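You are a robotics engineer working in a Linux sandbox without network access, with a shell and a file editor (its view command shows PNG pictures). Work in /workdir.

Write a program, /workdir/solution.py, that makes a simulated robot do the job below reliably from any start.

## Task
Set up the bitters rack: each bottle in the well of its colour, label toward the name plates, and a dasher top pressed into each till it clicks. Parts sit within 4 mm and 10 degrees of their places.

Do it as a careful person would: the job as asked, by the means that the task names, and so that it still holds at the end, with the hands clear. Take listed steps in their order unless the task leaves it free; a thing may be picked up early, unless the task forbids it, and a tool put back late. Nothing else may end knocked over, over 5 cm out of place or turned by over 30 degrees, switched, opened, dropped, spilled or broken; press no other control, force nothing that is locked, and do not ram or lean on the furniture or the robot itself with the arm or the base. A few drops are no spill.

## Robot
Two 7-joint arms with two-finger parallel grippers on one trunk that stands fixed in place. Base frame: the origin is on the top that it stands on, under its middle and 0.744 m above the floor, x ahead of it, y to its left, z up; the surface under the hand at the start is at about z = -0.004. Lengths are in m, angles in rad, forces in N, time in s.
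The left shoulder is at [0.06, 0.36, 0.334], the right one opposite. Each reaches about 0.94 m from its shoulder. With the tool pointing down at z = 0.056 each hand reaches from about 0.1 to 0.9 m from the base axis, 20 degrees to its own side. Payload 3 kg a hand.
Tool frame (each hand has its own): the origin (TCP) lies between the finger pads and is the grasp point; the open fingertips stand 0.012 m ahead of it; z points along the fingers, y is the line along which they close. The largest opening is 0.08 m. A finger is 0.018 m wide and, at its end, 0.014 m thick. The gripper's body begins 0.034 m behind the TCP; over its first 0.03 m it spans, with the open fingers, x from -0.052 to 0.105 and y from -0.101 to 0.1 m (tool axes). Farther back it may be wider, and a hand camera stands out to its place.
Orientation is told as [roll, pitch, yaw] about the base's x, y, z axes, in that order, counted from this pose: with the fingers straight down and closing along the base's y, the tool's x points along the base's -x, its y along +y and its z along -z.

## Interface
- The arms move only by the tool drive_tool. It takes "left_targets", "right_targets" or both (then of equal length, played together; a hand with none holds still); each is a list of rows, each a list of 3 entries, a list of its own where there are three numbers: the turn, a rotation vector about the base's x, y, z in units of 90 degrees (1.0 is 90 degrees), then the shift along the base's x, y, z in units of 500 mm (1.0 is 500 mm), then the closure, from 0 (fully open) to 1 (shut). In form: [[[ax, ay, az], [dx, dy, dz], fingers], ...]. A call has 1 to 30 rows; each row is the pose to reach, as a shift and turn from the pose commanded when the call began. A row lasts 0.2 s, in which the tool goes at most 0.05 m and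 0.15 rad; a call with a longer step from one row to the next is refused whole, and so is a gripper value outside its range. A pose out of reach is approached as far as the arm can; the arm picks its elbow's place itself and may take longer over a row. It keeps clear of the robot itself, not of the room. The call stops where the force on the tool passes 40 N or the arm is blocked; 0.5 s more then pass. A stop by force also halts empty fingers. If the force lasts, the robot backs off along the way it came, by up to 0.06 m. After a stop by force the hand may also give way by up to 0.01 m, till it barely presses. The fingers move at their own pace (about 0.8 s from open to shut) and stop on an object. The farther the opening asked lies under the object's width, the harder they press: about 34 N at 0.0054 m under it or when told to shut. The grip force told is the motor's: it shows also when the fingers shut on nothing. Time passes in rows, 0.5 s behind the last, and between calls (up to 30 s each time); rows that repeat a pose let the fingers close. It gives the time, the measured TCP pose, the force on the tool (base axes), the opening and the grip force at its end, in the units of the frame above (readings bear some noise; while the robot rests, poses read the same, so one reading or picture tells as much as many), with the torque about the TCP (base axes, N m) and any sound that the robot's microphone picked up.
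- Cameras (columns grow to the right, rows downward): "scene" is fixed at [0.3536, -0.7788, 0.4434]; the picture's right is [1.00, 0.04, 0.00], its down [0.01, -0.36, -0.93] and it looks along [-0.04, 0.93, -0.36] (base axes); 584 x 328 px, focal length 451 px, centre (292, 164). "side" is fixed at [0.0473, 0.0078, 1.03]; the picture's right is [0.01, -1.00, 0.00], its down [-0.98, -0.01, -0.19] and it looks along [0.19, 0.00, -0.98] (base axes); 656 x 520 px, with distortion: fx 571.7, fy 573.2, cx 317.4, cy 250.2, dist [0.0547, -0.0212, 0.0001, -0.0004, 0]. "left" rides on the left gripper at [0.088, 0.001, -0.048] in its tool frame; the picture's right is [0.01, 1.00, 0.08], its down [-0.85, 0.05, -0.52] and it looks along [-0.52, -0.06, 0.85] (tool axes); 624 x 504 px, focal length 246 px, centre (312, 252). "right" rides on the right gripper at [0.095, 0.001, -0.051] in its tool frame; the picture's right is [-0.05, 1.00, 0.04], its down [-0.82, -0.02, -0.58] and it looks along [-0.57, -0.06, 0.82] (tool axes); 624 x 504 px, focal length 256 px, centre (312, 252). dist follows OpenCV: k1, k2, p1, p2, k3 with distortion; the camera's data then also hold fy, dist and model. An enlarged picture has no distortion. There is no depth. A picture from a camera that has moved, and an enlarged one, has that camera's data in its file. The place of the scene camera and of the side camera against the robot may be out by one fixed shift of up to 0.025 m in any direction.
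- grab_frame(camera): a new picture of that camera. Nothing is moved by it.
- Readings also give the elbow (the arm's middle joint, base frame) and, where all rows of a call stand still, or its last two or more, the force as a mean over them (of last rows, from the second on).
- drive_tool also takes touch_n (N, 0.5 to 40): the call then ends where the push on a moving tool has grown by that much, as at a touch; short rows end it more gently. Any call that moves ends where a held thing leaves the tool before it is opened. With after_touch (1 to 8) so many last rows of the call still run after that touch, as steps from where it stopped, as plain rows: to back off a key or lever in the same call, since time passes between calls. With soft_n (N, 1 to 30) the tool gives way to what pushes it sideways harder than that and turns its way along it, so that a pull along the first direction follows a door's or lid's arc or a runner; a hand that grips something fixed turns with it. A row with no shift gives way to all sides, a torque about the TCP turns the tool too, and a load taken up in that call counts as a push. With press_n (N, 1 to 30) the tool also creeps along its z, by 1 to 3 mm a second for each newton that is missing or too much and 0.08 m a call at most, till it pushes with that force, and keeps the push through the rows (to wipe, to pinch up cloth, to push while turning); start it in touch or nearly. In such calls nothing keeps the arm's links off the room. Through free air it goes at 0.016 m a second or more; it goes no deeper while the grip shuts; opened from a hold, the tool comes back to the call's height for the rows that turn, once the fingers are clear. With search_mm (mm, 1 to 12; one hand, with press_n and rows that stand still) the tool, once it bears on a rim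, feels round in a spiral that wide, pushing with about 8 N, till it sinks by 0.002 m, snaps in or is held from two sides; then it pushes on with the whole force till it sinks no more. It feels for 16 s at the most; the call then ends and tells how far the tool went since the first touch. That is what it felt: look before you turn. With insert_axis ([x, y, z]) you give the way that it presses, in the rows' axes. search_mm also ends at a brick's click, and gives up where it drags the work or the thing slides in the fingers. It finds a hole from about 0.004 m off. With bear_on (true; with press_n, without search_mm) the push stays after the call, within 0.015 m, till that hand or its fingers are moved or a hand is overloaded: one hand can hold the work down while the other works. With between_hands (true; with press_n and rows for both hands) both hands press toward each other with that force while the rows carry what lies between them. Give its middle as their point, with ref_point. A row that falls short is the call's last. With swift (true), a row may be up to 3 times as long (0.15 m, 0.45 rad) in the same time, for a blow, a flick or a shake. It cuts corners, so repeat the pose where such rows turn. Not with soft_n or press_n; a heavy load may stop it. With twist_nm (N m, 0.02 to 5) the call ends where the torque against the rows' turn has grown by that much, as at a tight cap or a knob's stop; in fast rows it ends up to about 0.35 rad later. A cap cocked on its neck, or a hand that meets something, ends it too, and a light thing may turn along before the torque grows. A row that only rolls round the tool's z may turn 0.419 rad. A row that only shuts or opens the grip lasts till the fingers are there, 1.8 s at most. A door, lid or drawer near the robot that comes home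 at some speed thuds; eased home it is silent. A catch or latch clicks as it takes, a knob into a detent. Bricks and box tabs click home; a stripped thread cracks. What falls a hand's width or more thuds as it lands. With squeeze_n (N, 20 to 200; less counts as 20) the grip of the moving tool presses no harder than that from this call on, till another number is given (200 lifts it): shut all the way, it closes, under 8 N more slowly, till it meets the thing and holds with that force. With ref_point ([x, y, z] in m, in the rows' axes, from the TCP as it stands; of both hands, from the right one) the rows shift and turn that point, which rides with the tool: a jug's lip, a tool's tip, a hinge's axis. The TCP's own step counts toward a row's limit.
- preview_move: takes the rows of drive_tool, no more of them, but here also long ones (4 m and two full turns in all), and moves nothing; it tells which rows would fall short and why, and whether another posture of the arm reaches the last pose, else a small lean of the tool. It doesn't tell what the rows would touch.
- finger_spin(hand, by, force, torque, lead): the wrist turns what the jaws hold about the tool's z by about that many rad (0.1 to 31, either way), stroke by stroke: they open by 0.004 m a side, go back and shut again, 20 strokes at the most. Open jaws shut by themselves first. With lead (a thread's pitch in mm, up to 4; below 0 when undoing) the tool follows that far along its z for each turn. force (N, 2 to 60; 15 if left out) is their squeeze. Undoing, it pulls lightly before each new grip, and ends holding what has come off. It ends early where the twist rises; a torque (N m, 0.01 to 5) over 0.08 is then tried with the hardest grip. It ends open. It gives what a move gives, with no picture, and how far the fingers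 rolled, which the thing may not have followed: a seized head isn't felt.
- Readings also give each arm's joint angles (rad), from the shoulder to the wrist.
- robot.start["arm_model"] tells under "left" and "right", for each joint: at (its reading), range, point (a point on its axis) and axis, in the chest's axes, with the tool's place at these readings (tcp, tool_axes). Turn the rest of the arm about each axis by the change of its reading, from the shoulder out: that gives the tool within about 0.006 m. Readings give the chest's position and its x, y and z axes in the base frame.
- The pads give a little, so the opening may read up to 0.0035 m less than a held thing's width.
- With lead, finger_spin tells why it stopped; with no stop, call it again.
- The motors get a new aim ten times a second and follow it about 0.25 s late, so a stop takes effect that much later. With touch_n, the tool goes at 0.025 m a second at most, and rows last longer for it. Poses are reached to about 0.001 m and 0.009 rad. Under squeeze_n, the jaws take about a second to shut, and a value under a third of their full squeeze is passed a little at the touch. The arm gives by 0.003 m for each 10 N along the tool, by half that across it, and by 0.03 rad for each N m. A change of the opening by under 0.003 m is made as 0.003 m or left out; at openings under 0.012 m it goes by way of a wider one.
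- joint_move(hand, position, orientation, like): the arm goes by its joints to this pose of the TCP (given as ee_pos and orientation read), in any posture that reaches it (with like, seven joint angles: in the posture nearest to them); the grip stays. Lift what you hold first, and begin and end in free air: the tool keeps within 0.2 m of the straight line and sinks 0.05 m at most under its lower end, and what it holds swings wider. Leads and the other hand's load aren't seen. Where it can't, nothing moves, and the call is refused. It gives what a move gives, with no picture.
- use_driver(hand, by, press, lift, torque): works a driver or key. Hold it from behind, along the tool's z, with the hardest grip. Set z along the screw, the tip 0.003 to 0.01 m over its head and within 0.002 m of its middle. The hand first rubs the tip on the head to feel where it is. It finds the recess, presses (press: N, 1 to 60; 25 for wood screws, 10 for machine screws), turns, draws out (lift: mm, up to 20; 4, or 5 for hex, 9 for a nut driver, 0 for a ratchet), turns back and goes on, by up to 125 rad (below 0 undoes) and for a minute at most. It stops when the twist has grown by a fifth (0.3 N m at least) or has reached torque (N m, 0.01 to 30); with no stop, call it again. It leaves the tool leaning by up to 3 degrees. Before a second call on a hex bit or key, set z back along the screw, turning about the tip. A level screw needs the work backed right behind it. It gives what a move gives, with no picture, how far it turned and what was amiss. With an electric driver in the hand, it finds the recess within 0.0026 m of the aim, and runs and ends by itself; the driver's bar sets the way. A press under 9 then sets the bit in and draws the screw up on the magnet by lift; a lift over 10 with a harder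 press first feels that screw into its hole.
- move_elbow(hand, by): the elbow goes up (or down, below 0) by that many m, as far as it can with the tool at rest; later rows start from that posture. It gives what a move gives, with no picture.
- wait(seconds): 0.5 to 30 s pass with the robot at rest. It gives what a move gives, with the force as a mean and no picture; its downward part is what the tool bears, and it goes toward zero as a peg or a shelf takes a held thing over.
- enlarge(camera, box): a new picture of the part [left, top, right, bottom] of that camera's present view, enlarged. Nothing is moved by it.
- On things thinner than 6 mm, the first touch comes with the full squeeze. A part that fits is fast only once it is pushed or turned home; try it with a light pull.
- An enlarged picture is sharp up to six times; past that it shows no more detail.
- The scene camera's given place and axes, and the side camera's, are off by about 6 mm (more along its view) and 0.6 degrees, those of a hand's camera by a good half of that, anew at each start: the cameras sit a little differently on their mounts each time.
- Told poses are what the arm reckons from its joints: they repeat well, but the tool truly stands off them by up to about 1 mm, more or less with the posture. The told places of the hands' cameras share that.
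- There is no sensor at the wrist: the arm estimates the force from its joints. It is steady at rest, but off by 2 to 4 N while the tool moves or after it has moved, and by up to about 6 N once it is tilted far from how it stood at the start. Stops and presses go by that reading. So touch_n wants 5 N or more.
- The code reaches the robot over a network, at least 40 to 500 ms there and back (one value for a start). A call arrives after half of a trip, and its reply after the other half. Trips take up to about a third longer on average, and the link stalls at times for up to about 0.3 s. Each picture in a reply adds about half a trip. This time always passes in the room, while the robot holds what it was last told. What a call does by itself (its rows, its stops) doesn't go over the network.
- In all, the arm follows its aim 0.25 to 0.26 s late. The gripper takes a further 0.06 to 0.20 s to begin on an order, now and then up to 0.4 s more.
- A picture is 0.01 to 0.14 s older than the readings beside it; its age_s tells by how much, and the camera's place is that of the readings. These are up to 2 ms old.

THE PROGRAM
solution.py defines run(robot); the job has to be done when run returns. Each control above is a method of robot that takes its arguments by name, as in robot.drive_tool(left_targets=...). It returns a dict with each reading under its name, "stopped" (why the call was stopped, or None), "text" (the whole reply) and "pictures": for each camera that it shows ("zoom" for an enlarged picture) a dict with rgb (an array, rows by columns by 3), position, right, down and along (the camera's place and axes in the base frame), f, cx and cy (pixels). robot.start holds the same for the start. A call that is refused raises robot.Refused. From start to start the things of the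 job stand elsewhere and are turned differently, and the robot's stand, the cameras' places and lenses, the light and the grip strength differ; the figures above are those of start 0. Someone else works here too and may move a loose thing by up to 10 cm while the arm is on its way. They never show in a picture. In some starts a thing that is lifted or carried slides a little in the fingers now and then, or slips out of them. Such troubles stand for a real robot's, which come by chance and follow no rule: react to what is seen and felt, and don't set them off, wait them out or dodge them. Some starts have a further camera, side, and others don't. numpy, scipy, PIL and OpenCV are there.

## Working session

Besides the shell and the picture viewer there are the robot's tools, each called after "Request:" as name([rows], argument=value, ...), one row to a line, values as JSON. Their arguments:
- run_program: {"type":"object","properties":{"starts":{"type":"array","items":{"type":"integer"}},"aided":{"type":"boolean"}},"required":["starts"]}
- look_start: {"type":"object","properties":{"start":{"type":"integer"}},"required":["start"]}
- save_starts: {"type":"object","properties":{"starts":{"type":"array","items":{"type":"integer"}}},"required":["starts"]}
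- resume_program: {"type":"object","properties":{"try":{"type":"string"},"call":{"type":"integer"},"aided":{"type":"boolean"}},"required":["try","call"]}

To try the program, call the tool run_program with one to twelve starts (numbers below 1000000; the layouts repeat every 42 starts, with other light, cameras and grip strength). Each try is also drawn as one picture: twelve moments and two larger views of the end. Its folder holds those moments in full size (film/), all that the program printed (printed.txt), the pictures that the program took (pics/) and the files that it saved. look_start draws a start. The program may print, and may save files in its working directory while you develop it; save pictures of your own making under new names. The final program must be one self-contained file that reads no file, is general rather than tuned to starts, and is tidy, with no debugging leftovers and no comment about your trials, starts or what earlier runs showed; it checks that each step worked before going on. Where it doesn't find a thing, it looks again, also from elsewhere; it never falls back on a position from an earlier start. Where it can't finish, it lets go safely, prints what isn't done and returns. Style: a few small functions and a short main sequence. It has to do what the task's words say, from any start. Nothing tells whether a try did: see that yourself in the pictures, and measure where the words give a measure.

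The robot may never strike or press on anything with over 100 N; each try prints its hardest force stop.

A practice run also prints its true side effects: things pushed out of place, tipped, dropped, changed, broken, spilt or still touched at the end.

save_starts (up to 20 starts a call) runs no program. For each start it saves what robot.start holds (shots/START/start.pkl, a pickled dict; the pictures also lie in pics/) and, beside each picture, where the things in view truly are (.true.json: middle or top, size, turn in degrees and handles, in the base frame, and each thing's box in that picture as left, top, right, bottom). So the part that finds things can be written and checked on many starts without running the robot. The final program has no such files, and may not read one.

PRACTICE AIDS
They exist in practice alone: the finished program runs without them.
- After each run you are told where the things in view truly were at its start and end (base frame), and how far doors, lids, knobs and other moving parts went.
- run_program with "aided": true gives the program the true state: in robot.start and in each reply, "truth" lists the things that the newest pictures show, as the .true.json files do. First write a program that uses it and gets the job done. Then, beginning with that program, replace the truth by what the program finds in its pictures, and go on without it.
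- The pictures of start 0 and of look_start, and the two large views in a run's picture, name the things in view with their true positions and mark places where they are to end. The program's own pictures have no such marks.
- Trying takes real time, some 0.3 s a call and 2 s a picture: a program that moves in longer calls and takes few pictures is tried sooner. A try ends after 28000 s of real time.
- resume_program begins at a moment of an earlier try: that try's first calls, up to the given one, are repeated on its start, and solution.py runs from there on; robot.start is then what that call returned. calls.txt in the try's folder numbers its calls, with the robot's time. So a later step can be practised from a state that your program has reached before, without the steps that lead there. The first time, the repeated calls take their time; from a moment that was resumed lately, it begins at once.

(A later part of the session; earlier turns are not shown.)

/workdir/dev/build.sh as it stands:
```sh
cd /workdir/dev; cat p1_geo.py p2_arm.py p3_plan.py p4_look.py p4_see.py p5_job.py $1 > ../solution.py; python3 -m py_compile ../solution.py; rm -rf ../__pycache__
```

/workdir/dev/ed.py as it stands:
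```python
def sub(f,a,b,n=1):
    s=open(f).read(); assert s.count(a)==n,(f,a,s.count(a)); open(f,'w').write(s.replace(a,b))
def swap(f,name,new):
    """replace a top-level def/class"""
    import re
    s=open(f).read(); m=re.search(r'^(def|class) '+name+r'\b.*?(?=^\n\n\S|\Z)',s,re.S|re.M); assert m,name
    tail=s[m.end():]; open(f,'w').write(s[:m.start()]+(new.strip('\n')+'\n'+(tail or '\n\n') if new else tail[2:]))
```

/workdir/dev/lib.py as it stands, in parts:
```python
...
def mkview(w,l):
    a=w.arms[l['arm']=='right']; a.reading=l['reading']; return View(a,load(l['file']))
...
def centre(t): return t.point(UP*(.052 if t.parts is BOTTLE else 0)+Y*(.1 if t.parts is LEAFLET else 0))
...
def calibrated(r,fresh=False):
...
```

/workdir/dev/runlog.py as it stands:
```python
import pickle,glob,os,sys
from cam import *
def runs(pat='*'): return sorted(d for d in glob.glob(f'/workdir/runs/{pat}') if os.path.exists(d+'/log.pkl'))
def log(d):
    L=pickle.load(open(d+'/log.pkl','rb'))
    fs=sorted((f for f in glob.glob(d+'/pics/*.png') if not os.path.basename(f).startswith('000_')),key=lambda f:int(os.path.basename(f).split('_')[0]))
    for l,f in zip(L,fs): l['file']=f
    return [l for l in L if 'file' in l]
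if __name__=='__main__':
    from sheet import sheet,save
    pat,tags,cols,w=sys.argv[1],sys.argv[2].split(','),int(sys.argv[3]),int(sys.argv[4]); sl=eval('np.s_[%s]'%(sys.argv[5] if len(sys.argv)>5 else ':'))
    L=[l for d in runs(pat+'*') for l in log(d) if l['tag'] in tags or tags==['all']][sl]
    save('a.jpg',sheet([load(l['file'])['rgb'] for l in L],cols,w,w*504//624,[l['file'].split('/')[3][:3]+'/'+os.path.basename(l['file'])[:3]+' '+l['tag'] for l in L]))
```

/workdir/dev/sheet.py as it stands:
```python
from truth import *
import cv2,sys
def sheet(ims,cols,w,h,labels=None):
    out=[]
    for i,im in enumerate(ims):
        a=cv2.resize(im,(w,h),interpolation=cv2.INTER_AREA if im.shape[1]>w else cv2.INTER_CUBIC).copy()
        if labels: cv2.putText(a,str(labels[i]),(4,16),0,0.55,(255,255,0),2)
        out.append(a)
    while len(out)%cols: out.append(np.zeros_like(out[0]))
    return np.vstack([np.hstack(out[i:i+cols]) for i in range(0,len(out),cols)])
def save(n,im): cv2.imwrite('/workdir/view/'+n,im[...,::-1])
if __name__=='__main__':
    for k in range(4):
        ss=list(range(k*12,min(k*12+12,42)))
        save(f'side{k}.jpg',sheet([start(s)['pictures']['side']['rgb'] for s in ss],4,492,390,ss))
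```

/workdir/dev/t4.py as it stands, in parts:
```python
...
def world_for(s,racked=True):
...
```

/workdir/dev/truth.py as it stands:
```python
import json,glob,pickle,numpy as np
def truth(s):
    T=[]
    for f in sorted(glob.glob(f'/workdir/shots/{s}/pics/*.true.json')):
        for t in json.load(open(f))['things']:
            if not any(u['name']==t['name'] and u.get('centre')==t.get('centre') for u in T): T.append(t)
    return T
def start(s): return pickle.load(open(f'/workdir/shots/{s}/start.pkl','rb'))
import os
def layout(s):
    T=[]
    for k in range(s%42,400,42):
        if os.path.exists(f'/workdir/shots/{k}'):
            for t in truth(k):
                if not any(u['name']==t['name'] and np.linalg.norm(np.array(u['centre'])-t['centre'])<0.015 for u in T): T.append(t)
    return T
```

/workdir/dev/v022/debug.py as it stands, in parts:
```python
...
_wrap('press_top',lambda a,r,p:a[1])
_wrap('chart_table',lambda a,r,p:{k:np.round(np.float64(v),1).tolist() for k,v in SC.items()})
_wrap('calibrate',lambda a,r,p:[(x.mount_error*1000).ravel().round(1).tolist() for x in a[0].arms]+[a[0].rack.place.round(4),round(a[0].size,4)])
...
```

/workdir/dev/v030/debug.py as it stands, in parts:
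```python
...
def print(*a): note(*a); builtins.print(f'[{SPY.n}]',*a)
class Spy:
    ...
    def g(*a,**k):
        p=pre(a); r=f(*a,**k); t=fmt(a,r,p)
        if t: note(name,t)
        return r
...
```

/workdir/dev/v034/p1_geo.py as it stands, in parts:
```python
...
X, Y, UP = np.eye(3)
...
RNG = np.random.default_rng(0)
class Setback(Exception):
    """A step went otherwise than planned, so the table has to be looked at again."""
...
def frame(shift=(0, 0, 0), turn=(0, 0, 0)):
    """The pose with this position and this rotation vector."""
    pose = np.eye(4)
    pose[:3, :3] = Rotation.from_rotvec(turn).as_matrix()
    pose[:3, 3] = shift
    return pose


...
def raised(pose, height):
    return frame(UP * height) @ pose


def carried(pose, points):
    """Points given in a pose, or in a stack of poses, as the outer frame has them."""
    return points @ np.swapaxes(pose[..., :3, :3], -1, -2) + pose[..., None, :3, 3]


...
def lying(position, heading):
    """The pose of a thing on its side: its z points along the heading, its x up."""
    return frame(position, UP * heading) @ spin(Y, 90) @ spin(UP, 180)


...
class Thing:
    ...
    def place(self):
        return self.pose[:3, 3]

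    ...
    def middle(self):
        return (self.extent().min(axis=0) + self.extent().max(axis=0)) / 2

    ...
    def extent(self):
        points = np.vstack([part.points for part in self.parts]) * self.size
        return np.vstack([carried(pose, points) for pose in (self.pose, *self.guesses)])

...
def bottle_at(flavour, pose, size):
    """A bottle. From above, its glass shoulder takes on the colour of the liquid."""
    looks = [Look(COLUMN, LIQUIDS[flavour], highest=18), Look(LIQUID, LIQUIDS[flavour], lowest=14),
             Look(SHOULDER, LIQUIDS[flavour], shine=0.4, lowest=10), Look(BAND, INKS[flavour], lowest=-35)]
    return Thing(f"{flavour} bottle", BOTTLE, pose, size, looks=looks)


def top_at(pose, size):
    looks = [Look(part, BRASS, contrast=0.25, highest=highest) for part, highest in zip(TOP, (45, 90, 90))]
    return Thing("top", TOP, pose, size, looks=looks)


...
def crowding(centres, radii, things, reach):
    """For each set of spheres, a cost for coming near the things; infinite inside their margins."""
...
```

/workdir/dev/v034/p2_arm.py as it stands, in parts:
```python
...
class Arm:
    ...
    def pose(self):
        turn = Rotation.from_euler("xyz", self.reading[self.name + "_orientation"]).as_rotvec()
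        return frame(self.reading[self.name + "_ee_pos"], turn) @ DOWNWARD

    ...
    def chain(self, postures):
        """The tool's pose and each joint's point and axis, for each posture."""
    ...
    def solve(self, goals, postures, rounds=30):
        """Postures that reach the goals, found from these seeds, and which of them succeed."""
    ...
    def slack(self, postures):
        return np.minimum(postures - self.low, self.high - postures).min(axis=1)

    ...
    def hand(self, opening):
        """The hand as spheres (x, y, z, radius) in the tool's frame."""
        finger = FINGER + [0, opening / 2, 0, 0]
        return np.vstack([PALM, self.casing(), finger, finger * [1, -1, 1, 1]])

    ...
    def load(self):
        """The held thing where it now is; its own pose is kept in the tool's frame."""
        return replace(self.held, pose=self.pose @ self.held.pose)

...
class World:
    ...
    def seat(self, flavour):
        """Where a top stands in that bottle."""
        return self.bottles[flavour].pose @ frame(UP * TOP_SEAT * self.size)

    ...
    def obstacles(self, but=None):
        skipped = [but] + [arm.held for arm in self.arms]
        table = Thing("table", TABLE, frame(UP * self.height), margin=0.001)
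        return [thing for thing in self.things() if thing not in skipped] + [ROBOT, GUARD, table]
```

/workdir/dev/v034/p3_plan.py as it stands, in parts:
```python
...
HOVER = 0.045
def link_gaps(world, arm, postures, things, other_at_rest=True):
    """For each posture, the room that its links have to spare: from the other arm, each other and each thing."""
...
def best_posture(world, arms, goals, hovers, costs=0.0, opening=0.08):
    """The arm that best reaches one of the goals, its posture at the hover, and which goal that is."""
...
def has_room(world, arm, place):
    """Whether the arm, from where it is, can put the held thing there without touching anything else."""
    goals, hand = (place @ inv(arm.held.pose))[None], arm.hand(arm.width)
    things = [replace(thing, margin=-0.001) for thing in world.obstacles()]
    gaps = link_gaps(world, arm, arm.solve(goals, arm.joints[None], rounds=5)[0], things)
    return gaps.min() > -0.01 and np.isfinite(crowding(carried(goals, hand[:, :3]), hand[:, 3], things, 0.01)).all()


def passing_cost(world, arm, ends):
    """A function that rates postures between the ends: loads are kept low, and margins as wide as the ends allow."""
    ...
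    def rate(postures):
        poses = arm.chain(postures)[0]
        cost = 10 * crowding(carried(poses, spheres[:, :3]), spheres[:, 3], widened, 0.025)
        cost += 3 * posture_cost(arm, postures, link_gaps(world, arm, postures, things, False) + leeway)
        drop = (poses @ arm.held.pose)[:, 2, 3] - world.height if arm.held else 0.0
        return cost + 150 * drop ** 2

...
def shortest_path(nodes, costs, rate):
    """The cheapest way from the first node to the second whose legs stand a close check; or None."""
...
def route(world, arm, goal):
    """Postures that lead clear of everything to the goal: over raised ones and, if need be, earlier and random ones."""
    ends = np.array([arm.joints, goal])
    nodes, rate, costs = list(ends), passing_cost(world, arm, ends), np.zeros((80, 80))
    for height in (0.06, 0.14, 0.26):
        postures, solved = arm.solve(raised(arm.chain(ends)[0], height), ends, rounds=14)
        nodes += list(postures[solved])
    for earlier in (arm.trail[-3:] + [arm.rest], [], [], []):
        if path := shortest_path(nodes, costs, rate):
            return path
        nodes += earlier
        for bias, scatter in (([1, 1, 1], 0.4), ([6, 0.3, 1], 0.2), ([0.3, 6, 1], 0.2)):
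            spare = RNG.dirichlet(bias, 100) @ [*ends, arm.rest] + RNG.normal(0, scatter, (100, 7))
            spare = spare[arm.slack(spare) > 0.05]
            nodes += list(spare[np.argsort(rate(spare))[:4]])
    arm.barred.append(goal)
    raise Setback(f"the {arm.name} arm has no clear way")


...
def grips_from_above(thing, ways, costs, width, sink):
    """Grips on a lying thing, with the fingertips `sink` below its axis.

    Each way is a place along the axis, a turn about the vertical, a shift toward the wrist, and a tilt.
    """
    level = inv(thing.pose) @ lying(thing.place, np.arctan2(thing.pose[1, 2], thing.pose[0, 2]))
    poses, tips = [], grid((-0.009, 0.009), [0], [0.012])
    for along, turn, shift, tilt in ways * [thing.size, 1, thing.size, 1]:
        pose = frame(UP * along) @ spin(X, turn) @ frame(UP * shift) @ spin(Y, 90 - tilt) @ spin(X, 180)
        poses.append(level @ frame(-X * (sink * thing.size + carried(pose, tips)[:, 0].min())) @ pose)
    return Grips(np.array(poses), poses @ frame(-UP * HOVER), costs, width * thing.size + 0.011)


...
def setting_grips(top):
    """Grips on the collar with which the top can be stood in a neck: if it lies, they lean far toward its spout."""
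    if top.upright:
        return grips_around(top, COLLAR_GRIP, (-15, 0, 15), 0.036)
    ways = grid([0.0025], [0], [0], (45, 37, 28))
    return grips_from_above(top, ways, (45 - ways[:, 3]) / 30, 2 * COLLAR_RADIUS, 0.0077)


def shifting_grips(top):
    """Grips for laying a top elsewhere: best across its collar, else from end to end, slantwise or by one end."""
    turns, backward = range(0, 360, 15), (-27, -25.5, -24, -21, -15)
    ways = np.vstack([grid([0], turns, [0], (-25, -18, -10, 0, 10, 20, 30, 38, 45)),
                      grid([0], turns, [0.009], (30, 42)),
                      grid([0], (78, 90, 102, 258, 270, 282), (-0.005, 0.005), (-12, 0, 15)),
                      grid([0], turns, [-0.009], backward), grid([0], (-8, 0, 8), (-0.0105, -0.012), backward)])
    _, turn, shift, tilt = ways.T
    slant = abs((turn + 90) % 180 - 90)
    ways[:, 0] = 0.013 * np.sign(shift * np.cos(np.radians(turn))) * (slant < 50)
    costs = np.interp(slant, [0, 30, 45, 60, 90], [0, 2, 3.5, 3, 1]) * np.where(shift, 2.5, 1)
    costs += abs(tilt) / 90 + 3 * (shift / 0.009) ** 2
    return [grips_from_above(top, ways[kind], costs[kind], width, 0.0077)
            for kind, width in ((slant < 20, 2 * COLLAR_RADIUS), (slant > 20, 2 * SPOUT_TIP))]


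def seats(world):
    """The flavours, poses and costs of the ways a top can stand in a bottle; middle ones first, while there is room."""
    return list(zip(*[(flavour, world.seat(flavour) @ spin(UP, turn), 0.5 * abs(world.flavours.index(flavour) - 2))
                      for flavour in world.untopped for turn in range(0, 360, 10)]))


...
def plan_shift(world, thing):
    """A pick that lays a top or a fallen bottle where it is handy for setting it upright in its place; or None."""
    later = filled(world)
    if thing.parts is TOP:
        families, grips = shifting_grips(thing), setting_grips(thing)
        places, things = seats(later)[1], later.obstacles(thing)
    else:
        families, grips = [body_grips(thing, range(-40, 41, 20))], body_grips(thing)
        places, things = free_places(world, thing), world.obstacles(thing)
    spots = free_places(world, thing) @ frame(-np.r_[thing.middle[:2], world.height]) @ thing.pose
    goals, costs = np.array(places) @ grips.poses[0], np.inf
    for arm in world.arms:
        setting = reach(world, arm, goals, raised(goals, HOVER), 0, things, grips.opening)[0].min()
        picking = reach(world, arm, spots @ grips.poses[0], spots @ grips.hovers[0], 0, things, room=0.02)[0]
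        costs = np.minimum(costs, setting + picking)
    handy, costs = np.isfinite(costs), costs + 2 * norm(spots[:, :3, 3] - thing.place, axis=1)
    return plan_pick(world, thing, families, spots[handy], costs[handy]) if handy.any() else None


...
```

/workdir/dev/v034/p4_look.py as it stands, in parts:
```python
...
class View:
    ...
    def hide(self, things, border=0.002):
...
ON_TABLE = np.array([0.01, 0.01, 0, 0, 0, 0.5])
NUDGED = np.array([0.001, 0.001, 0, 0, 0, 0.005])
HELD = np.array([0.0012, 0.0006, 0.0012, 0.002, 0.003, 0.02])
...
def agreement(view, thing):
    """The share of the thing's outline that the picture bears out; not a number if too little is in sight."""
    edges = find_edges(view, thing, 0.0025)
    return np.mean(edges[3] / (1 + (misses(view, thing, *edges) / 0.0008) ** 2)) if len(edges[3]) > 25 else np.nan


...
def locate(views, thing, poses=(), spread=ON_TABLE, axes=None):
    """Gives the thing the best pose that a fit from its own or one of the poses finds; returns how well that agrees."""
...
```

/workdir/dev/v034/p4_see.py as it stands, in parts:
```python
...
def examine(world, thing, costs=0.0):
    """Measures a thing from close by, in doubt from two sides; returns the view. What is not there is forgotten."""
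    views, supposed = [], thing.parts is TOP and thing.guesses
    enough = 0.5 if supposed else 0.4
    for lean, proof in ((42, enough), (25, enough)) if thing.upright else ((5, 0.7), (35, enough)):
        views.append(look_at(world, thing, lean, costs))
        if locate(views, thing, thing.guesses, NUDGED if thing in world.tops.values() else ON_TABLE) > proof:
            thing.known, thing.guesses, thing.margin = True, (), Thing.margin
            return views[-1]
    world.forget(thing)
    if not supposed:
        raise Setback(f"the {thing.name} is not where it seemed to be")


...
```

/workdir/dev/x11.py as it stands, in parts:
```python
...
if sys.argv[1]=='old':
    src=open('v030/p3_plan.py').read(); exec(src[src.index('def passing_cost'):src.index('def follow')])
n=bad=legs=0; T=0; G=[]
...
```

View /workdir/view/a.jpg

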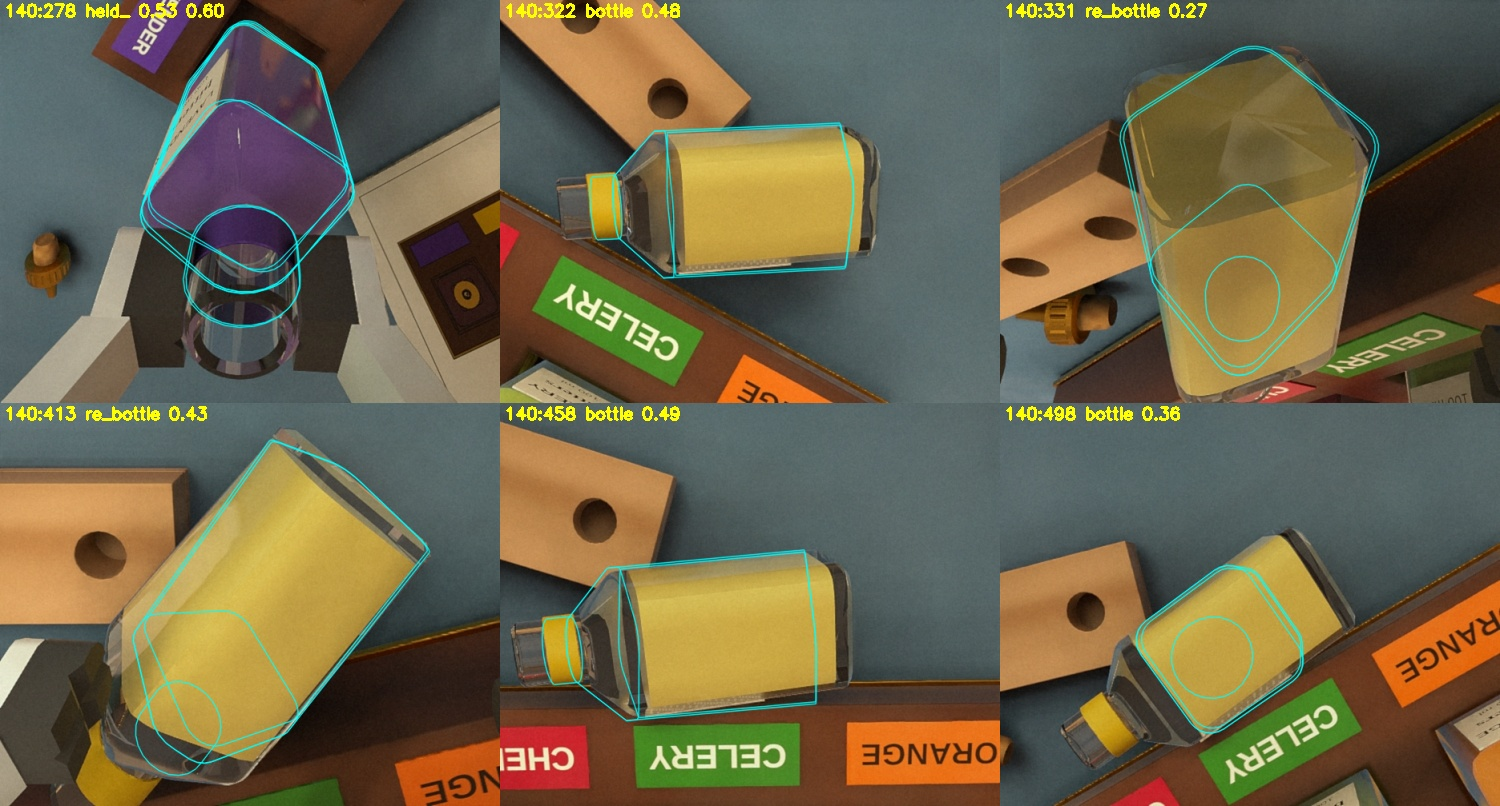

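```bash
cd /workdir/dev && cat u13.py | cut -c1-220; cat > y4.py <<'EOF'
import pickle,glob,re,numpy as np
for r in sorted(glob.glob('/workdir/runs/0[23]*')):
    try: E=open(r+'/events.txt').read().split('\n'); L=pickle.load(open(r+'/log.pkl','rb'))
    except Exception: continue
    for i,e in enumerate(E):
        m=re.match(r'\[(\d+)\] Setback: the (\w+) bottle left the fingers',e)
        if not m: continue
        c=int(m[1]); f=[x for x in E[:i] if ' fetch ' in x or ' plan ' in x][-1]
        T=[(l['call'],u) for l in L for u in l['truth'] or [] if m[2] in u['name']]
        b=[u for k,u in T if k<c][-1]; a=[u for k,u in T if k>c]
        if not a: continue
        a=a[0]
        print(r[14:],c-int(f[1:f.index(']')]),f.split()[1],f[-7:] if 'fetch' in f else '',re.findall(r'row \d+',E[i-1]),'thud' in E[i-1],'moved %.0f tilt %s'%(1000*np.linalg.norm(np.subtract(a['centre'],b['centre'])[:2]),a['tilt']),'FAIL' if any('Not done' in x for x in E) else '')
EOF
python3 y4.py
```

```text
from lib import *
import re,glob
for r in runs('01[89]*')+runs('02*'):
    E=open(r+'/events.txt').read().split('\n'); L=None
    for i,l in enumerate(E):
        if 'left the fingers' in l:
            f=[x for x in E[:i] if ' fetch ' in x or ' plan ' in x]; pl=[x for x in f if ' plan ' in x][-1]; n=int(l[1:l.index(']')]); L=L or log(r)
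            re_=[x for x in L if x['tag'].startswith('re_') and x['call']<n][-1]; nm='dasher top' if 'top' in l else l.split()[3]
            before=np.array([u['centre'] for x in L if x['call']<=n and x['call']>n-250 for u in x['truth'] or [] if nm in u['name']])
            after={tuple(np.round(u['centre'],2).tolist())+(u['tilt'],) for x in L if n<x['call']<n+22 and x['tag']=='survey' for u in x['truth'] or [] if nm in u['name'] and norm(before-u['centre'],axis=1).min()>.002}
            print(r[-11:],n-re_['call'],re.findall(r'row \d+',E[i-1]),'thud' in E[i-1],nm[-6:],re_['guess'][:2,3],list(after)[:2])
021_start26 10 plan  ['row 4'] False moved 1 tilt 0 
021_start28 8 plan  ['row 4'] False moved 3 tilt 0 
021_start30 10 plan  ['row 4'] False moved 1 tilt 0 FAIL
027_start98 8 plan  ['row 4'] False moved 1 tilt 0 FAIL
027_start99 8 plan  ['row 4'] False moved 4 tilt 0 
029_start109 8 plan  ['row 4'] False moved 1 tilt 0 
030_start122 8 plan  ['row 4'] False moved 8 tilt 0 FAIL
030_start123 8 plan  ['row 4'] False moved 67 tilt 90 
030_start128 13 plan  ['row 4'] False moved 1 tilt 0 FAIL
034_start140 2 fetch tilt 30 ['row 4'] False moved 57 tilt 80 FAIL
034_start141 8 plan  ['row 4'] False moved 5 tilt 0 
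```

```bash
cd /workdir/dev && cat > y5.py <<'EOF'
from lib import *
PROPPED=np.array([.01,.01,.005,.15,.15,.3])
for r in sum((runs(p) for p in sys.argv[1].split(',')),[]):
    w,L=calibrated(r)
    for a,b in zip(L,L[1:]):
        if a['tag'] in('top','bottle') and b['tag']==a['tag'] and a['name']==b['name'] and a['fits'] and b['fits'] and np.allclose(a['fits'][0][2],b['fits'][0][1]) and a['fits'][0][1][2,2]<.9 and not a['fits'][0][3]>.7:
            P=b['fits'][0][2]; t=top_at(P,w.size) if a['tag']=='top' else bottle_at(a['name'].split()[0],P,w.size)
            V=[mkview(w,l) for l in (a,b)]; V=[v.hide([v.hand]) for v in V]
            def show():
                c=[u for u in b['truth'] or [] if t.name.split()[0] in u['name']]
                if not c: return 'none'
                u=min(c,key=lambda u:norm(u['centre']-centre(t))); return f"{((centre(t)-u['centre'])*1000).round()} tilt {np.degrees(np.arccos(t.pose[2,2])):.0f}/{u['tilt']} {np.array([agreement(v,t) for v in V])}"
            s0=show(); s=locate(V,t,(),PROPPED,frame(t.middle)); print(r[-12:],b['call'],t.name[:5],s0,'->',show())
EOF
(OMP_NUM_THREADS=1 timeout 570 python3 y5.py '034_start140,028*,029*' > /tmp/a0 2>&1 & OMP_NUM_THREADS=1 timeout 570 python3 y5.py '030*,031*,027*' > /tmp/a1 2>&1; wait); cat /tmp/a0 /tmp/a1 | cut -c1-150 | head -70
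```

```text
034_start140 325 lemon [ 2. -1. -8.] tilt 90/80 [0.47 0.26] -> [-0.  1.  1.] tilt 82/80 [0.53 0.53]
034_start140 407 lemon [ 2. -2. -8.] tilt 90/80 [0.52 0.15] -> [-0.  0.  0.] tilt 80/80 [0.58 0.59]
034_start140 460 lemon [ 2. -4. -8.] tilt 90/78 [0.49 0.22] -> [2. 1. 9.] tilt 86/78 [0.53 0.37]
034_start140 500 lemon [ -0.  -6. -14.] tilt 90/78 [0.28 0.34] -> [-1.  1.  2.] tilt 75/78 [0.69 0.55]
034_start140 534 lemon [ 2. -2. -8.] tilt 90/78 [0.41 0.18] -> [ 0.  0. -0.] tilt 76/78 [0.53 0.54]
034_start140 647 lemon [ 1. -2. -8.] tilt 90/78 [0.51 0.16] -> [-1.  1.  1.] tilt 79/78 [0.53 0.49]
028_start109 401 top [  65. -195.    0.] tilt 90/91 [0. 0.] -> [  65. -195.    0.] tilt 90/91 [0. 0.]
028_start109 409 top [151.  87.   0.] tilt 90/91 [0.4  0.12] -> [161.  98.  12.] tilt 93/91 [0.36 0.25]
028_start109 413 top [ 361. -187. -116.] tilt 90/0 [0. 0.] -> [ 361. -187. -116.] tilt 90/0 [0. 0.]
028_start109 456 top [ 165. -141.    0.] tilt 90/91 [0.08 0.39] -> [ 167. -148.   12.] tilt 94/91 [0.35 0.35]
028_start109 463 top [241. 109.   0.] tilt 90/91 [0. 0.] -> [241. 109.   0.] tilt 90/91 [0. 0.]
028_start109 468 top [194. -19.   0.] tilt 90/91 [0.14 0.39] -> [193. -20.   2.] tilt 84/91 [0.21 0.36]
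028_start109 473 top [ 215. -128.    0.] tilt 90/91 [0.19 0.37] -> [ 219. -129.   -2.] tilt 99/91 [0.32 0.34]
028_start109 478 top [ 177. -223.    0.] tilt 90/91 [0.16 0.46] -> [ 174. -227.   -1.] tilt 88/91 [0.37 0.33]
028_start109 483 top [ 206. -197.    0.] tilt 90/91 [0.13 0.32] -> [ 209. -193.    6.] tilt 91/91 [0.28 0.31]
028_start109 488 top [ 150. -249.    0.] tilt 90/91 [0.18 0.39] -> [ 145. -248.    4.] tilt 101/91 [0.35 0.34]
028_start109 533 top [ 199. -231.    0.] tilt 90/91 [0.11 0.32] -> [ 199. -236.   14.] tilt 92/91 [0.23 0.32]
028_start109 539 top [ 208. -188.    0.] tilt 90/91 [0.23 0.35] -> [ 208. -194.   10.] tilt 102/91 [0.33 0.28]
028_start109 543 top [ 215. -146.    0.] tilt 90/91 [0.2 0.4] -> [ 214. -146.  -12.] tilt 89/91 [0.34 0.45]
028_start109 550 top [ 174. -149.    0.] tilt 90/91 [0.11 0.43] -> [ 173. -149.    4.] tilt 87/91 [0.11 0.46]
028_start109 580 top [ 191. -253.    2.] tilt 62/91 [0.11 0.4 ] -> [ 180. -251.   -2.] tilt 66/91 [0.43 0.16]
028_start109 584 top [ 184. -293.    0.] tilt 90/91 [0.11 0.34] -> [ 185. -294.    6.] tilt 89/91 [0.19 0.33]
028_start109 590 top [ 204. -220.    0.] tilt 90/91 [0.13 0.32] -> [ 204. -215.  -11.] tilt 91/91 [0.27 0.34]
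028_start109 597 top [ 294. -164. -116.] tilt 90/0 [0.17 0.33] -> [ 292. -164. -111.] tilt 92/0 [0.23 0.34]
028_start109 605 top [ 210. -119.    0.] tilt 90/91 [0.   0.33] -> [ 210. -122.    2.] tilt 89/91 [0.01 0.31]
028_start109 609 top [385. -15.   0.] tilt 90/91 [0. 0.] -> [385. -15.   0.] tilt 90/91 [0. 0.]
028_start109 616 top [293. 125.   0.] tilt 90/91 [0. 0.] -> [293. 125.   0.] tilt 90/91 [0. 0.]
028_start109 792 top [133. 302.   0.] tilt 90/91 [0.05 0.32] -> [133. 302.   0.] tilt 90/91 [0.05 0.32]
028_start109 796 top [ 347.  150. -116.] tilt 90/0 [0.01 0.  ] -> [ 347.  150. -116.] tilt 90/0 [0.01 0.  ]
028_start109 802 top [ 275.  -36. -116.] tilt 90/0 [0.23 0.35] -> [ 275.  -35. -115.] tilt 91/0 [0.24 0.35]
028_start117 604 top [-4.  3. -9.] tilt 90/0 [0.28 0.4 ] -> [-4.  3. -6.] tilt 100/0 [0.32 0.45]
028_start117 658 top [ 1.  2. -7.] tilt 62/0 [0.22 0.51] -> [ 1. -1. -1.] tilt 43/0 [0.47 0.5 ]
028_start117 682 top [-1. -1. -7.] tilt 62/0 [0.22 0.49] -> [ 2. -1.  1.] tilt 43/0 [0.47 0.48]
028_start117 706 top [-1. -1. -7.] tilt 62/0 [0.17 0.48] -> [ 2. -1.  1.] tilt 44/0 [0.49 0.48]
028_start117 730 top [-1.  0. -7.] tilt 62/0 [0.23 0.47] -> [2. 0. 1.] tilt 48/0 [0.38 0.52]
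028_start117 755 top [-1. -1. -7.] tilt 62/0 [0.2  0.48] -> [ 2. -1. -0.] tilt 45/0 [0.47 0.44]
028_start117 782 top [-1.  0. -7.] tilt 62/0 [0.19 0.49] -> [ 2. -0.  1.] tilt 43/0 [0.49 0.46]
028_start117 807 top [ 0.  1. -7.] tilt 62/0 [0.21 0.5 ] -> [ 2. -1.  0.] tilt 47/0 [0.39 0.55]
030_start128 660 top [-1.  1.  1.] tilt 62/70 [0.62 0.45] -> [-0.  0. -1.] tilt 69/70 [0.63 0.67]
030_start128 692 top [-1.  1.  1.] tilt 62/70 [0.6  0.45] -> [-1.  0. -1.] tilt 68/70 [0.64 0.64]
030_start128 770 top [-0.  0.  1.] tilt 62/70 [0.56 0.48] -> [ 0. -0. -1.] tilt 70/70 [0.57 0.66]
031_start122 370 top [ 0.  0. -1.] tilt 90/91 [0.68 0.67] -> [-0.  0.  0.] tilt 91/91 [0.7 0.7]
031_start122 416 top [ 0.  0. -1.] tilt 90/91 [0.64 0.68] -> [-0. -0.  0.] tilt 91/91 [0.68 0.71]
027_start104 193 top [ 0. -2.  2.] tilt 62/91 [0.32 0.62] -> [ 0. -0.  1.] tilt 88/91 [0.69 0.69]
```

```bash
cd /workdir/dev && for r in 024 027 028 030 034; do echo $r $(cat ../runs/${r}_*/events.txt | grep -c "no clear way") $(cat ../runs/${r}_*/events.txt | grep -c "fell short") $(cat ../runs/${r}_*/events.txt | grep -c "leant\|struck"); done
python3 - <<'EOF'
from ed import *
sub('p4_see.py','''        if locate(views, thing, thing.guesses, NUDGED if thing in world.tops.values() else ON_TABLE) > proof:
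''','''        score = locate(views, thing, thing.guesses, NUDGED if thing in world.tops.values() else ON_TABLE)
        if len(views) > 1 and not thing.upright:
            score = locate(views, thing, spread=PROPPED)
        if score > proof:
''')
sub('p4_look.py','NUDGED = np','PROPPED = np.array([0.01, 0.01, 0.005, 0.15, 0.15, 0.3])\nNUDGED = np')
sub('p3_plan.py','''        poses.append(level @ frame(-X * (sink * thing.size + carried(pose, tips)[:, 0].min())) @ pose)
''','''        height = along * thing.pose[2, 2] - sink * thing.size - carried(pose, tips)[:, 0].min()
        poses.append(level @ frame(X * height) @ pose)
''')
sub('p3_plan.py','frame(-np.r_[thing.middle[:2], world.height])','frame(-np.r_[thing.middle[:2], thing.extent()[:, 2].min()])')
sub('p3_plan.py','''    turns, backward = range(0, 360, 15)''','''    if top.upright:
        return [setting_grips(top)]
    turns, backward = range(0, 360, 15)''')
sub('y5.py','PROPPED,frame(t.middle))','PROPPED)')
EOF
cat > y6.py <<'EOF'
from t4 import *
wc,L=calibrated('/workdir/runs/034_start137')
w=world_for(137%42); w.tops={f:top_at(w.seat(f),w.size) for f in ('cherry','lemon')}
a=w.arms[1]; l=[l for l in L if l['call']==415][0]; a.reading=dict(l['reading']); a.reading['right_width']=.02
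t=min(w.loose_tops,key=lambda t:norm(t.place[:2]-[.222,.155])); w.loose_tops=[x for x in w.loose_tops if x.place[1]<0 and x.place[0]>.3]+[t]
t.pose=inv(a.pose@frame(UP*HOVER))@l['fits'][0][2]; a.held=t; q0=a.joints
print(q0,link_gaps(w,a,q0[None],w.obstacles(),False).round(3))
for k in range(3):
    q=a.solve(raised(a.chain(q0[None])[0],HOVER*(k+1)),q0[None],8)[0][0]; a.reading['right_joint angles']=q
    print(k,q,link_gaps(w,a,q[None],w.obstacles(),False).min())
    try: print(len(route(w,a,np.array([0.93,0.62,0.54,2.14,-1.33,0.98,-0.59]))))
    except Setback as e: print(e)
a.reading['right_joint angles']=q0
for k in range(4):
    goals=np.array(seats(w)[1])@inv(t.pose); _,p,c=best_posture(w,[a],goals,raised(goals,HOVER),seats(w)[2],.032)
    try: print(p,len(route(w,a,p)))
    except Setback as e: print(p,e)
print([x.name for x in w.obstacles()])
EOF
(OMP_NUM_THREADS=1 timeout 570 python3 y5.py '034_start140,028_start117,030*,027*' > /tmp/a0 2>&1 & OMP_NUM_THREADS=1 timeout 570 python3 y6.py > /tmp/a1 2>&1; wait); cat /tmp/a0 | sed 's/.*->//' ; cat /tmp/a1
```

```text
024 2 2 0
027 1 0 0
028 2 0 0
030 2 2 0
034 5 3 3
 [-0.  1.  2.] tilt 82/80 [0.53 0.53]
 [-0.  0.  0.] tilt 80/80 [0.58 0.59]
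 [2. 1. 9.] tilt 85/78 [0.52 0.38]
 [-0.  1.  2.] tilt 75/78 [0.69 0.55]
 [ 0.  0. -0.] tilt 76/78 [0.52 0.54]
 [-0.  0. -0.] tilt 78/78 [0.46 0.46]
 [-4.  3. -6.] tilt 100/0 [0.3  0.44]
 [ 1. -1. -1.] tilt 43/0 [0.47 0.49]
 [ 2. -1.  0.] tilt 44/0 [0.51 0.51]
 [ 2. -1.  1.] tilt 43/0 [0.48 0.48]
 [2. 0. 1.] tilt 48/0 [0.38 0.53]
 [ 2. -1. -0.] tilt 48/0 [0.51 0.51]
 [ 2. -0.  1.] tilt 44/0 [0.47 0.46]
 [ 2. -1. -0.] tilt 47/0 [0.39 0.57]
 [-0.  0. -1.] tilt 69/70 [0.63 0.67]
 [-1.  0. -1.] tilt 69/70 [0.64 0.63]
 [ 0. -0. -1.] tilt 70/70 [0.57 0.66]
 [ 0. -0.  1.] tilt 88/91 [0.69 0.7 ]
[ 0.93  0.62  0.55  2.14 -1.33  0.99 -0.59] [[0.02 0.09 0.2  0.42 0.4  0.17 0.22 0.2  0.19 0.2  0.2  0.19 0.2  0.46 0.37 0.03 0.05 0.11]]
0 [ 0.89  0.51  0.6   2.18 -1.24  1.   -0.67] 0.0017673033094475696
1
1 [ 0.85  0.4   0.65  2.21 -1.15  1.01 -0.76] -0.007049560654086774
1
2 [ 0.81  0.29  0.69  2.22 -1.05  1.03 -0.86] -0.035732791159743725
1
[ 0.33  0.07  0.16  2.56  0.79  1.24 -2.67] the right arm has no clear way
[-0.69  0.3   1.2   2.51  0.46  1.17 -2.53] 3
[-1.09  0.95  1.43  2.62 -0.19  0.95 -1.89] 4
[ 0.07  0.96  0.93  1.58 -0.08  1.59 -2.26] the right arm has no clear way
['rack', 'walls', 'leaflet', 'block', 'orange bottle', 'celery bottle', 'cherry bottle', 'lemon bottle', 'lavender bottle', 'top', 'top', 'top', 'top', 'robot', 'guard', 'table']
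```

```bash
cd /workdir/dev && python3 - <<'EOF'
from ed import *
sub('p3_plan.py','gaps.min() > -0.01 and np.isfinite(crowding(carried(goals, hand[:, :3]), hand[:, 3], things, 0.01)).all()','gaps.min() > -0.004 and np.isfinite(crowding(carried(goals, hand[:, :3]), hand[:, 3], things, 0.01)).all()')
sub('p3_plan.py','''    for earlier in (arm.trail[-3:] + [arm.rest], [], [], []):
''','''    for earlier in [arm.trail[-3:] + [arm.rest]] + [[]] * 5:
''')
EOF
sed -i 's/for k in range(4):/for k in range(8):/; s/print(p,len(route(w,a,p)))/t0=time.time(); print(p,len(route(w,a,p)),time.time()-t0)/; s/print(p,e)/print(p,e,time.time()-t0)/' y6.py; OMP_NUM_THREADS=1 timeout 570 python3 y6.py | tail -9; awk 'length>120' p[1-5]_*.py
```

```text
[ 0.33  0.07  0.16  2.56  0.79  1.24 -2.67] the right arm has no clear way 35.17334747314453
[-1.02  0.59  1.45  2.62  0.25  0.96 -2.25] the right arm has no clear way 23.416484355926514
[ 0.19  0.86  0.77  1.58  0.05  1.59 -2.35] the right arm has no clear way 19.26848077774048
[ 1.06  0.08 -0.58  2.56  0.83  1.27 -2.7 ] 4 26.543171644210815
[ 1.17  0.09 -0.69  2.56  0.84  1.28 -2.71] 4 16.17572569847107
[ 1.23  0.09 -0.74  2.56  0.84  1.28 -2.71] the right arm has no clear way 27.30332040786743
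[ 0.96  0.76 -0.19  1.44  0.48  1.83 -2.81] the right arm has no clear way 21.871235370635986
[-1.12  1.12  1.42  2.61 -0.38  1.   -1.74] the right arm has no clear way 21.474980354309082
['rack', 'walls', 'leaflet', 'block', 'orange bottle', 'celery bottle', 'cherry bottle', 'lemon bottle', 'lavender bottle', 'top', 'top', 'top', 'top', 'robot', 'guard', 'table']
```

```bash
cd /workdir/dev && sed '/^for k in range(3)/,$d' y6.py > y7.py && cat >> y7.py <<'EOF'
names=['other','self']+[x.name for x in w.obstacles()]
print(w.arms[0].rest,a.rest)
for goal in ([0.33,0.07,0.16,2.56,0.79,1.24,-2.67],[-1.02,0.59,1.45,2.62,0.25,0.96,-2.25]):
  goal=np.array(goal); rate=passing_cost(w,a,np.array([q0,goal]))
  for s,e in ((q0,goal),(q0,a.rest),(a.rest,goal)):
    Q=np.linspace(s,e,14); G=link_gaps(w,a,Q,w.obstacles(),False); r=rate(Q); P=a.chain(Q)[0]
    print(' '.join(f'{names[g.argmin()][:3]}{g.min()*1000:.0f}{"!" if np.isinf(c) else ""}/z{p[2,3]*100:.0f}' for g,c,p in zip(G,r,P)))
EOF
OMP_NUM_THREADS=1 python3 y7.py | tail -7
```

```text
[-0.6  -0.29 -0.05  2.07  0.05  1.86 -0.21] [-0.9  -0.24 -0.07  2.05  0.14  1.92 -0.24]
oth22/z5 oth11/z5 oth16/z5 oth37!/z6 top54!/z6 top27!/z7 top12!/z8 top13!/z9 top15!/z10 top29!/z11 top49!/z12 top72!/z13 top97!/z15 lea93/z16
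oth22/z5 oth12/z7 top44!/z10 top64/z14 sel79!/z17 lea43!/z20 lea10!/z23 lea26!/z26 wal-2!/z28 wal-7!/z31 wal11/z34 wal52/z37 sel60/z40 sel57/z43
sel57/z43 sel56/z41 sel57/z39 sel62/z36 wal64/z34 wal52/z32 wal47/z30 wal49/z28 wal59/z26 lea68/z24 lea57/z22 lea56/z20 lea72/z18 lea93/z16
oth22/z5 oth13/z4 oth21/z4 oth44!/z4 top63!/z5 top37!/z5 top18!/z6 top13!/z7 top16!/z9 top26!/z10 top45!/z12 top69!/z13 top94!/z15 lea94/z16
oth22/z5 oth12/z7 top44!/z10 top64/z14 sel79!/z17 lea43!/z20 lea10!/z23 lea26!/z26 wal-2!/z28 wal-7!/z31 wal11/z34 wal52/z37 sel60/z40 sel57/z43
sel57/z43 sel57/z39 sel59/z35 sel63/z30 wal44/z26 wal33/z23 wal31/z20 wal38/z17 wal52/z15 lea45!/z14 lea22!/z14 lea25/z14 lea56/z15 lea94/z16
```

```bash
cd /workdir/dev && sed '/^for k in range(3)/,$d' y6.py > y8.py && cat >> y8.py <<'EOF'
def outpost(start, target, rate):
    way = np.linspace(start, target, 25)
    costs = rate(way)
    free = np.isfinite(np.cumsum(costs)).sum()
    return [way[free // 2 + costs[free // 2:free].argmin()]] if free > 4 else []
def route2(world, arm, goal):
    ends = np.array([arm.joints, goal])
    nodes, rate, costs = list(ends), passing_cost(world, arm, ends), np.zeros((100, 100))
    for height in (0.06, 0.14, 0.26):
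        postures, solved = arm.solve(raised(arm.chain(ends)[0], height), ends, rounds=14)
        nodes += list(postures[solved])
    for i,earlier in enumerate([arm.trail[-3:] + [arm.rest]] + [[]] * 5):
        if path := shortest_path(nodes, costs, rate):
            return i,len(nodes),len(path),arm.chain(np.array(path))[0][:,2,3].max().round(2)
        nodes += earlier
        for _ in range(12):
            target = np.clip(RNG.dirichlet([1, 1, 1]) @ [*ends, arm.rest] + RNG.normal(0, SC, 7), arm.low + 0.1, arm.high - 0.1)
            nodes += outpost(nodes[RNG.integers(2) if RNG.random()<.5 else RNG.integers(len(nodes))], target, rate)
    return 'NO'
def route3(world, arm, goal):
    ends = np.array([arm.joints, goal])
    nodes, rate, costs = list(ends), passing_cost(world, arm, ends), np.zeros((100, 100))
    for height in (0.06, 0.14, 0.26):
        postures, solved = arm.solve(raised(arm.chain(ends)[0], height), ends, rounds=14)
        nodes += list(postures[solved])
    for i,earlier in enumerate([arm.trail[-3:] + [arm.rest]] + [[]] * 5):
        if path := shortest_path(nodes, costs, rate):
            return i,len(nodes),len(path),arm.chain(np.array(path))[0][:,2,3].max().round(2)
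        nodes += earlier
        for share in np.linspace(0, 1, 6):
            base = (ends[0] + share * (ends[1] - ends[0]))[None]
            goals = np.array([frame(RNG.uniform([-0.08, -0.08, 0.04], [0.08, 0.08, 0.2])) for _ in range(40)]) @ arm.chain(base)[0]
            spare = arm.solve(goals, base + RNG.normal(0, 0.3, (40, 7)), rounds=10)[0]
            nodes += list(spare[np.argsort(rate(spare))[:2]])
    return 'NO'
SC=.4
for goal in ([0.33,0.07,0.16,2.56,0.79,1.24,-2.67],[-1.02,0.59,1.45,2.62,0.25,0.96,-2.25],[0.19,0.86,0.77,1.58,0.05,1.59,-2.35],[1.23,0.09,-0.74,2.56,0.84,1.28,-2.71],[0.96,0.76,-0.19,1.44,0.48,1.83,-2.81],[-1.12,1.12,1.42,2.61,-0.38,1.,-1.74])*2:
    t0=time.time(); print(globals()[sys.argv[1]](w,a,np.array(goal)),round(time.time()-t0),end=' | ')
EOF
(OMP_NUM_THREADS=1 timeout 570 python3 y8.py route2 > /tmp/a0 2>&1 & OMP_NUM_THREADS=1 timeout 570 python3 y8.py route3 > /tmp/a1 2>&1; wait); tail -qn1 /tmp/a0 | sed 's/np.float64//g'; echo; tail -n1 /tmp/a1 | sed 's/np.float64//g'
```

```text
(3, 26, 3, (0.28)) 6 | (3, 27, 4, (0.24)) 4 | NO 4 | (1, 19, 4, (0.29)) 2 | NO 7 | (4, 22, 4, (0.26)) 3 | (1, 15, 4, (0.24)) 1 | (4, 34, 4, (0.31)) 6 | NO 9 | (2, 24, 4, (0.42)) 5 | (5, 36, 5, (0.25)) 8 | NO 5 | 
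(1, 21, 4, (0.22)) 2 | (1, 21, 4, (0.24)) 3 | (1, 21, 4, (0.22)) 2 | (1, 21, 4, (0.22)) 2 | (1, 21, 3, (0.22)) 2 | (1, 21, 3, (0.23)) 3 | (1, 21, 4, (0.23)) 2 | (1, 21, 5, (0.25)) 3 | (1, 21, 4, (0.21)) 2 | (1, 21, 3, (0.3)) 2 | (1, 21, 5, (0.23)) 2 | (1, 21, 4, (0.21)) 3 | 
```

```bash
cd /workdir/dev && ls -t *.py | head -20 | tr '\n' ' '; grep -l "route(" [t-x]*.py | tr '\n' ' '; f=$(ls -t [t-x][0-9]*.py | head -1); echo $f; cut -c1-240 $f
```

```text
y8.py y7.py y6.py p3_plan.py y5.py p4_look.py p4_see.py y4.py resume.py y3.py p1_geo.py p2_arm.py y2.py y1.py x11.py x10.py x9.py p5_job.py x8.py debug.py t4.py w9.py x11.py x6.py x7.py x8.py x11.py
from t4 import *
if sys.argv[1]=='old':
    src=open('v030/p3_plan.py').read(); exec(src[src.index('def passing_cost'):src.index('def follow')])
n=bad=legs=0; T=0; G=[]
for r in runs('030*'):
    s=int(r.split('start')[1]); c,L=calibrated(r,False); w=world_for(s%42); w.loose_tops=[]; w.tops={f:seated_top(w.seat(f),w.size) for f in FLAVOURS[1:4]}
    k=max(i for i,l in enumerate(L) if l['tag']=='put_rack')
    for l in [l for l in L[k:] if l['tag']=='re_top'][:8]:
        a=w.arms[l['arm']=='right']; q=np.array(l['reading'][a.name+'_joint angles']); a.reading[a.name+'_width']=.035; t=time.time(); n+=1; h=a.hand(.035)
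        try:
            R=[a.joints]+route(w,a,q); legs+=len(R)-1; T+=time.time()-t
            P=a.chain(np.vstack([np.linspace(x,y,150) for x,y in zip(R,R[1:])]))[0]; g=np.min([(B.distance(carried(P,h[:,:3]))-h[:,3]).min(1) for B in w.things()],0); G.append((round(g.min()*1000),round(g[-1]*1000)))
        except Setback: bad+=1; a.barred=[]
print(sys.argv[1],n,bad,legs/n,T/n,sorted(G)[:12])
```

```bash
cd /workdir/dev && python3 - <<'EOF'
from ed import *
swap('p3_plan.py','route','''
def detours(arm, posture, rate, scatter):
    """The two best of some random postures that have the tool higher than this one does."""
    shifts = RNG.uniform([-0.08, -0.08, 0.04], [0.08, 0.08, 0.2], (40, 3)) * scatter
    goals = np.array([frame(shift) for shift in shifts]) @ arm.chain(posture[None])[0]
    postures = arm.solve(goals, posture + RNG.normal(0, 0.3 * scatter, (40, 7)), rounds=10)[0]
    return list(postures[np.argsort(rate(postures) + 1e6 * (arm.slack(postures) < 0.049))[:2]])


def route(world, arm, goal):
    """Postures that lead clear of everything to the goal: over raised ones and, if need be, earlier and random ones."""
    ends = np.array([arm.joints, goal])
    nodes, rate, costs = list(ends), passing_cost(world, arm, ends), np.zeros((80, 80))
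    for height in (0.06, 0.14, 0.26):
        postures, solved = arm.solve(raised(arm.chain(ends)[0], height), ends, rounds=14)
        nodes += list(postures[solved])
    for effort in range(5):
        if path := shortest_path(nodes, costs, rate):
            return path
        for between in np.linspace(*ends, 6):
            nodes += detours(arm, between + RNG.uniform(0, effort / 3) * (arm.rest - between), rate, 1 + effort / 4)
        if effort == 0:
            nodes += arm.trail[-3:] + [arm.rest]
    arm.barred.append(goal)
    raise Setback(f"the {arm.name} arm has no clear way")
''')
EOF
cat > y9.py <<'EOF'
from t4 import *
if sys.argv[1]=='old':
    src=open('v034/p3_plan.py').read(); exec(src[src.index('def passing_cost'):src.index('def follow')])
n=bad=legs=0; T=0; G=[]; Z=[]; SL=[]
for r in runs('034*'):
    s=int(r.split('start')[1]); L=log(r); w=world_for(s%42); w.loose_tops=[]
    for l,m in zip(L,L[1:]):
        if not(l['tag']=='re_top' and m['tag'].startswith('held') or l['tag']=='put_top' and m['tag']=='re_top'): continue
        for b in w.arms: b.reading[b.name+'_joint angles']=b.rest; b.held=None
        a=w.arms[m['arm']=='right']; J=lambda l:np.array(l['reading'][a.name+'_joint angles']); q=J(m); a.reading[a.name+'_width']=.03
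        if l['arm']==m['arm']: a.reading[a.name+'_joint angles']=J(l)
        if l['tag']=='re_top':
            a.held=top_at(np.eye(4),w.size); a.held.pose=inv(setting_grips(top_at(lying(0*X,0),w.size)).poses[0]); q=a.solve(raised(a.chain(q[None])[0],.02),q[None],8)[0][0]
        t=time.time(); n+=1
        try:
            R=[a.joints]+route(w,a,q); legs+=len(R)-1; SL.append(a.slack(np.array(R)).min())
            if a.held: Z.append(a.chain(np.vstack([np.linspace(x,y,50) for x,y in zip(R,R[1:])]))[0][:,2,3].max())
        except Setback: bad+=1; a.barred=[]; G.append((s,m['call']))
        T+=time.time()-t
print(sys.argv[1],n,bad,legs/n,T/n,G,np.percentile(Z,[50,75,90,100]),min(SL))
EOF
(OMP_NUM_THREADS=1 timeout 570 python3 y9.py old > /tmp/a0 2>&1 & OMP_NUM_THREADS=1 timeout 570 python3 y9.py new > /tmp/a1 2>&1; wait); tail -qn3 /tmp/a0 /tmp/a1;  awk 'length>120' p[1-5]_*.py
```

```text
old 95 0 2.6736842105263157 0.3882552699038857 [] [0.23 0.31 0.31 0.43] 0.01786999999999983
new 95 0 2.6842105263157894 0.3936319351196289 [] [0.23 0.31 0.31 0.43] 0.01786999999999983
```

```bash
cd /workdir/dev && cat > y10.py <<'EOF'
from t4 import *
if sys.argv[1]=='old':
    src=open('v034/p3_plan.py').read(); exec(src[src.index('def passing_cost'):src.index('def follow')])
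_sp=shortest_path; N=[0]
def shortest_path(*a): N[0]+=1; return _sp(*a)
R=np.random.default_rng(1); out=[]; T=time.time()
for r in runs('034*')+runs('030*'):
    s=int(r.split('start')[1]); L=log(r); w=world_for(s%42); w.loose_tops=[]
    for a in w.arms:
        Q=np.array([l['reading'][a.name+'_joint angles'] for l in L if l['arm']==a.name]); a.reading[a.name+'_width']=.03; h=a.hand(.03)
        Q=Q[np.isfinite(crowding(carried(a.chain(Q)[0],h[:,:3]),h[:,3],w.obstacles(),.01))&(link_gaps(w,a,Q,w.obstacles()).min(1)>-.01)]
        D=norm(Q[:,None]-Q,axis=2); ys=a.side*a.chain(Q)[1][:,5,1]
        for i,j in (np.unravel_index(D.argmax(),D.shape),(ys.argmin(),D[ys.argmin()].argmax())):
            a.reading[a.name+'_joint angles']=Q[i]; N[0]=0
            try: route(w,a,Q[j]); out.append(N[0])
            except Setback: out.append(9); a.barred=[]
        a.reading[a.name+'_joint angles']=a.rest
print(sys.argv[1],np.bincount(out),time.time()-T)
EOF
(OMP_NUM_THREADS=1 timeout 570 python3 y10.py old > /tmp/a0 2>&1 & OMP_NUM_THREADS=1 timeout 570 python3 y10.py new > /tmp/a1 2>&1; wait); tail -qn3 /tmp/a0 /tmp/a1
```

```text
old [ 0 91  4  0  0  0  0  0  0  1] 43.94263219833374
new [96] 38.122376441955566
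```

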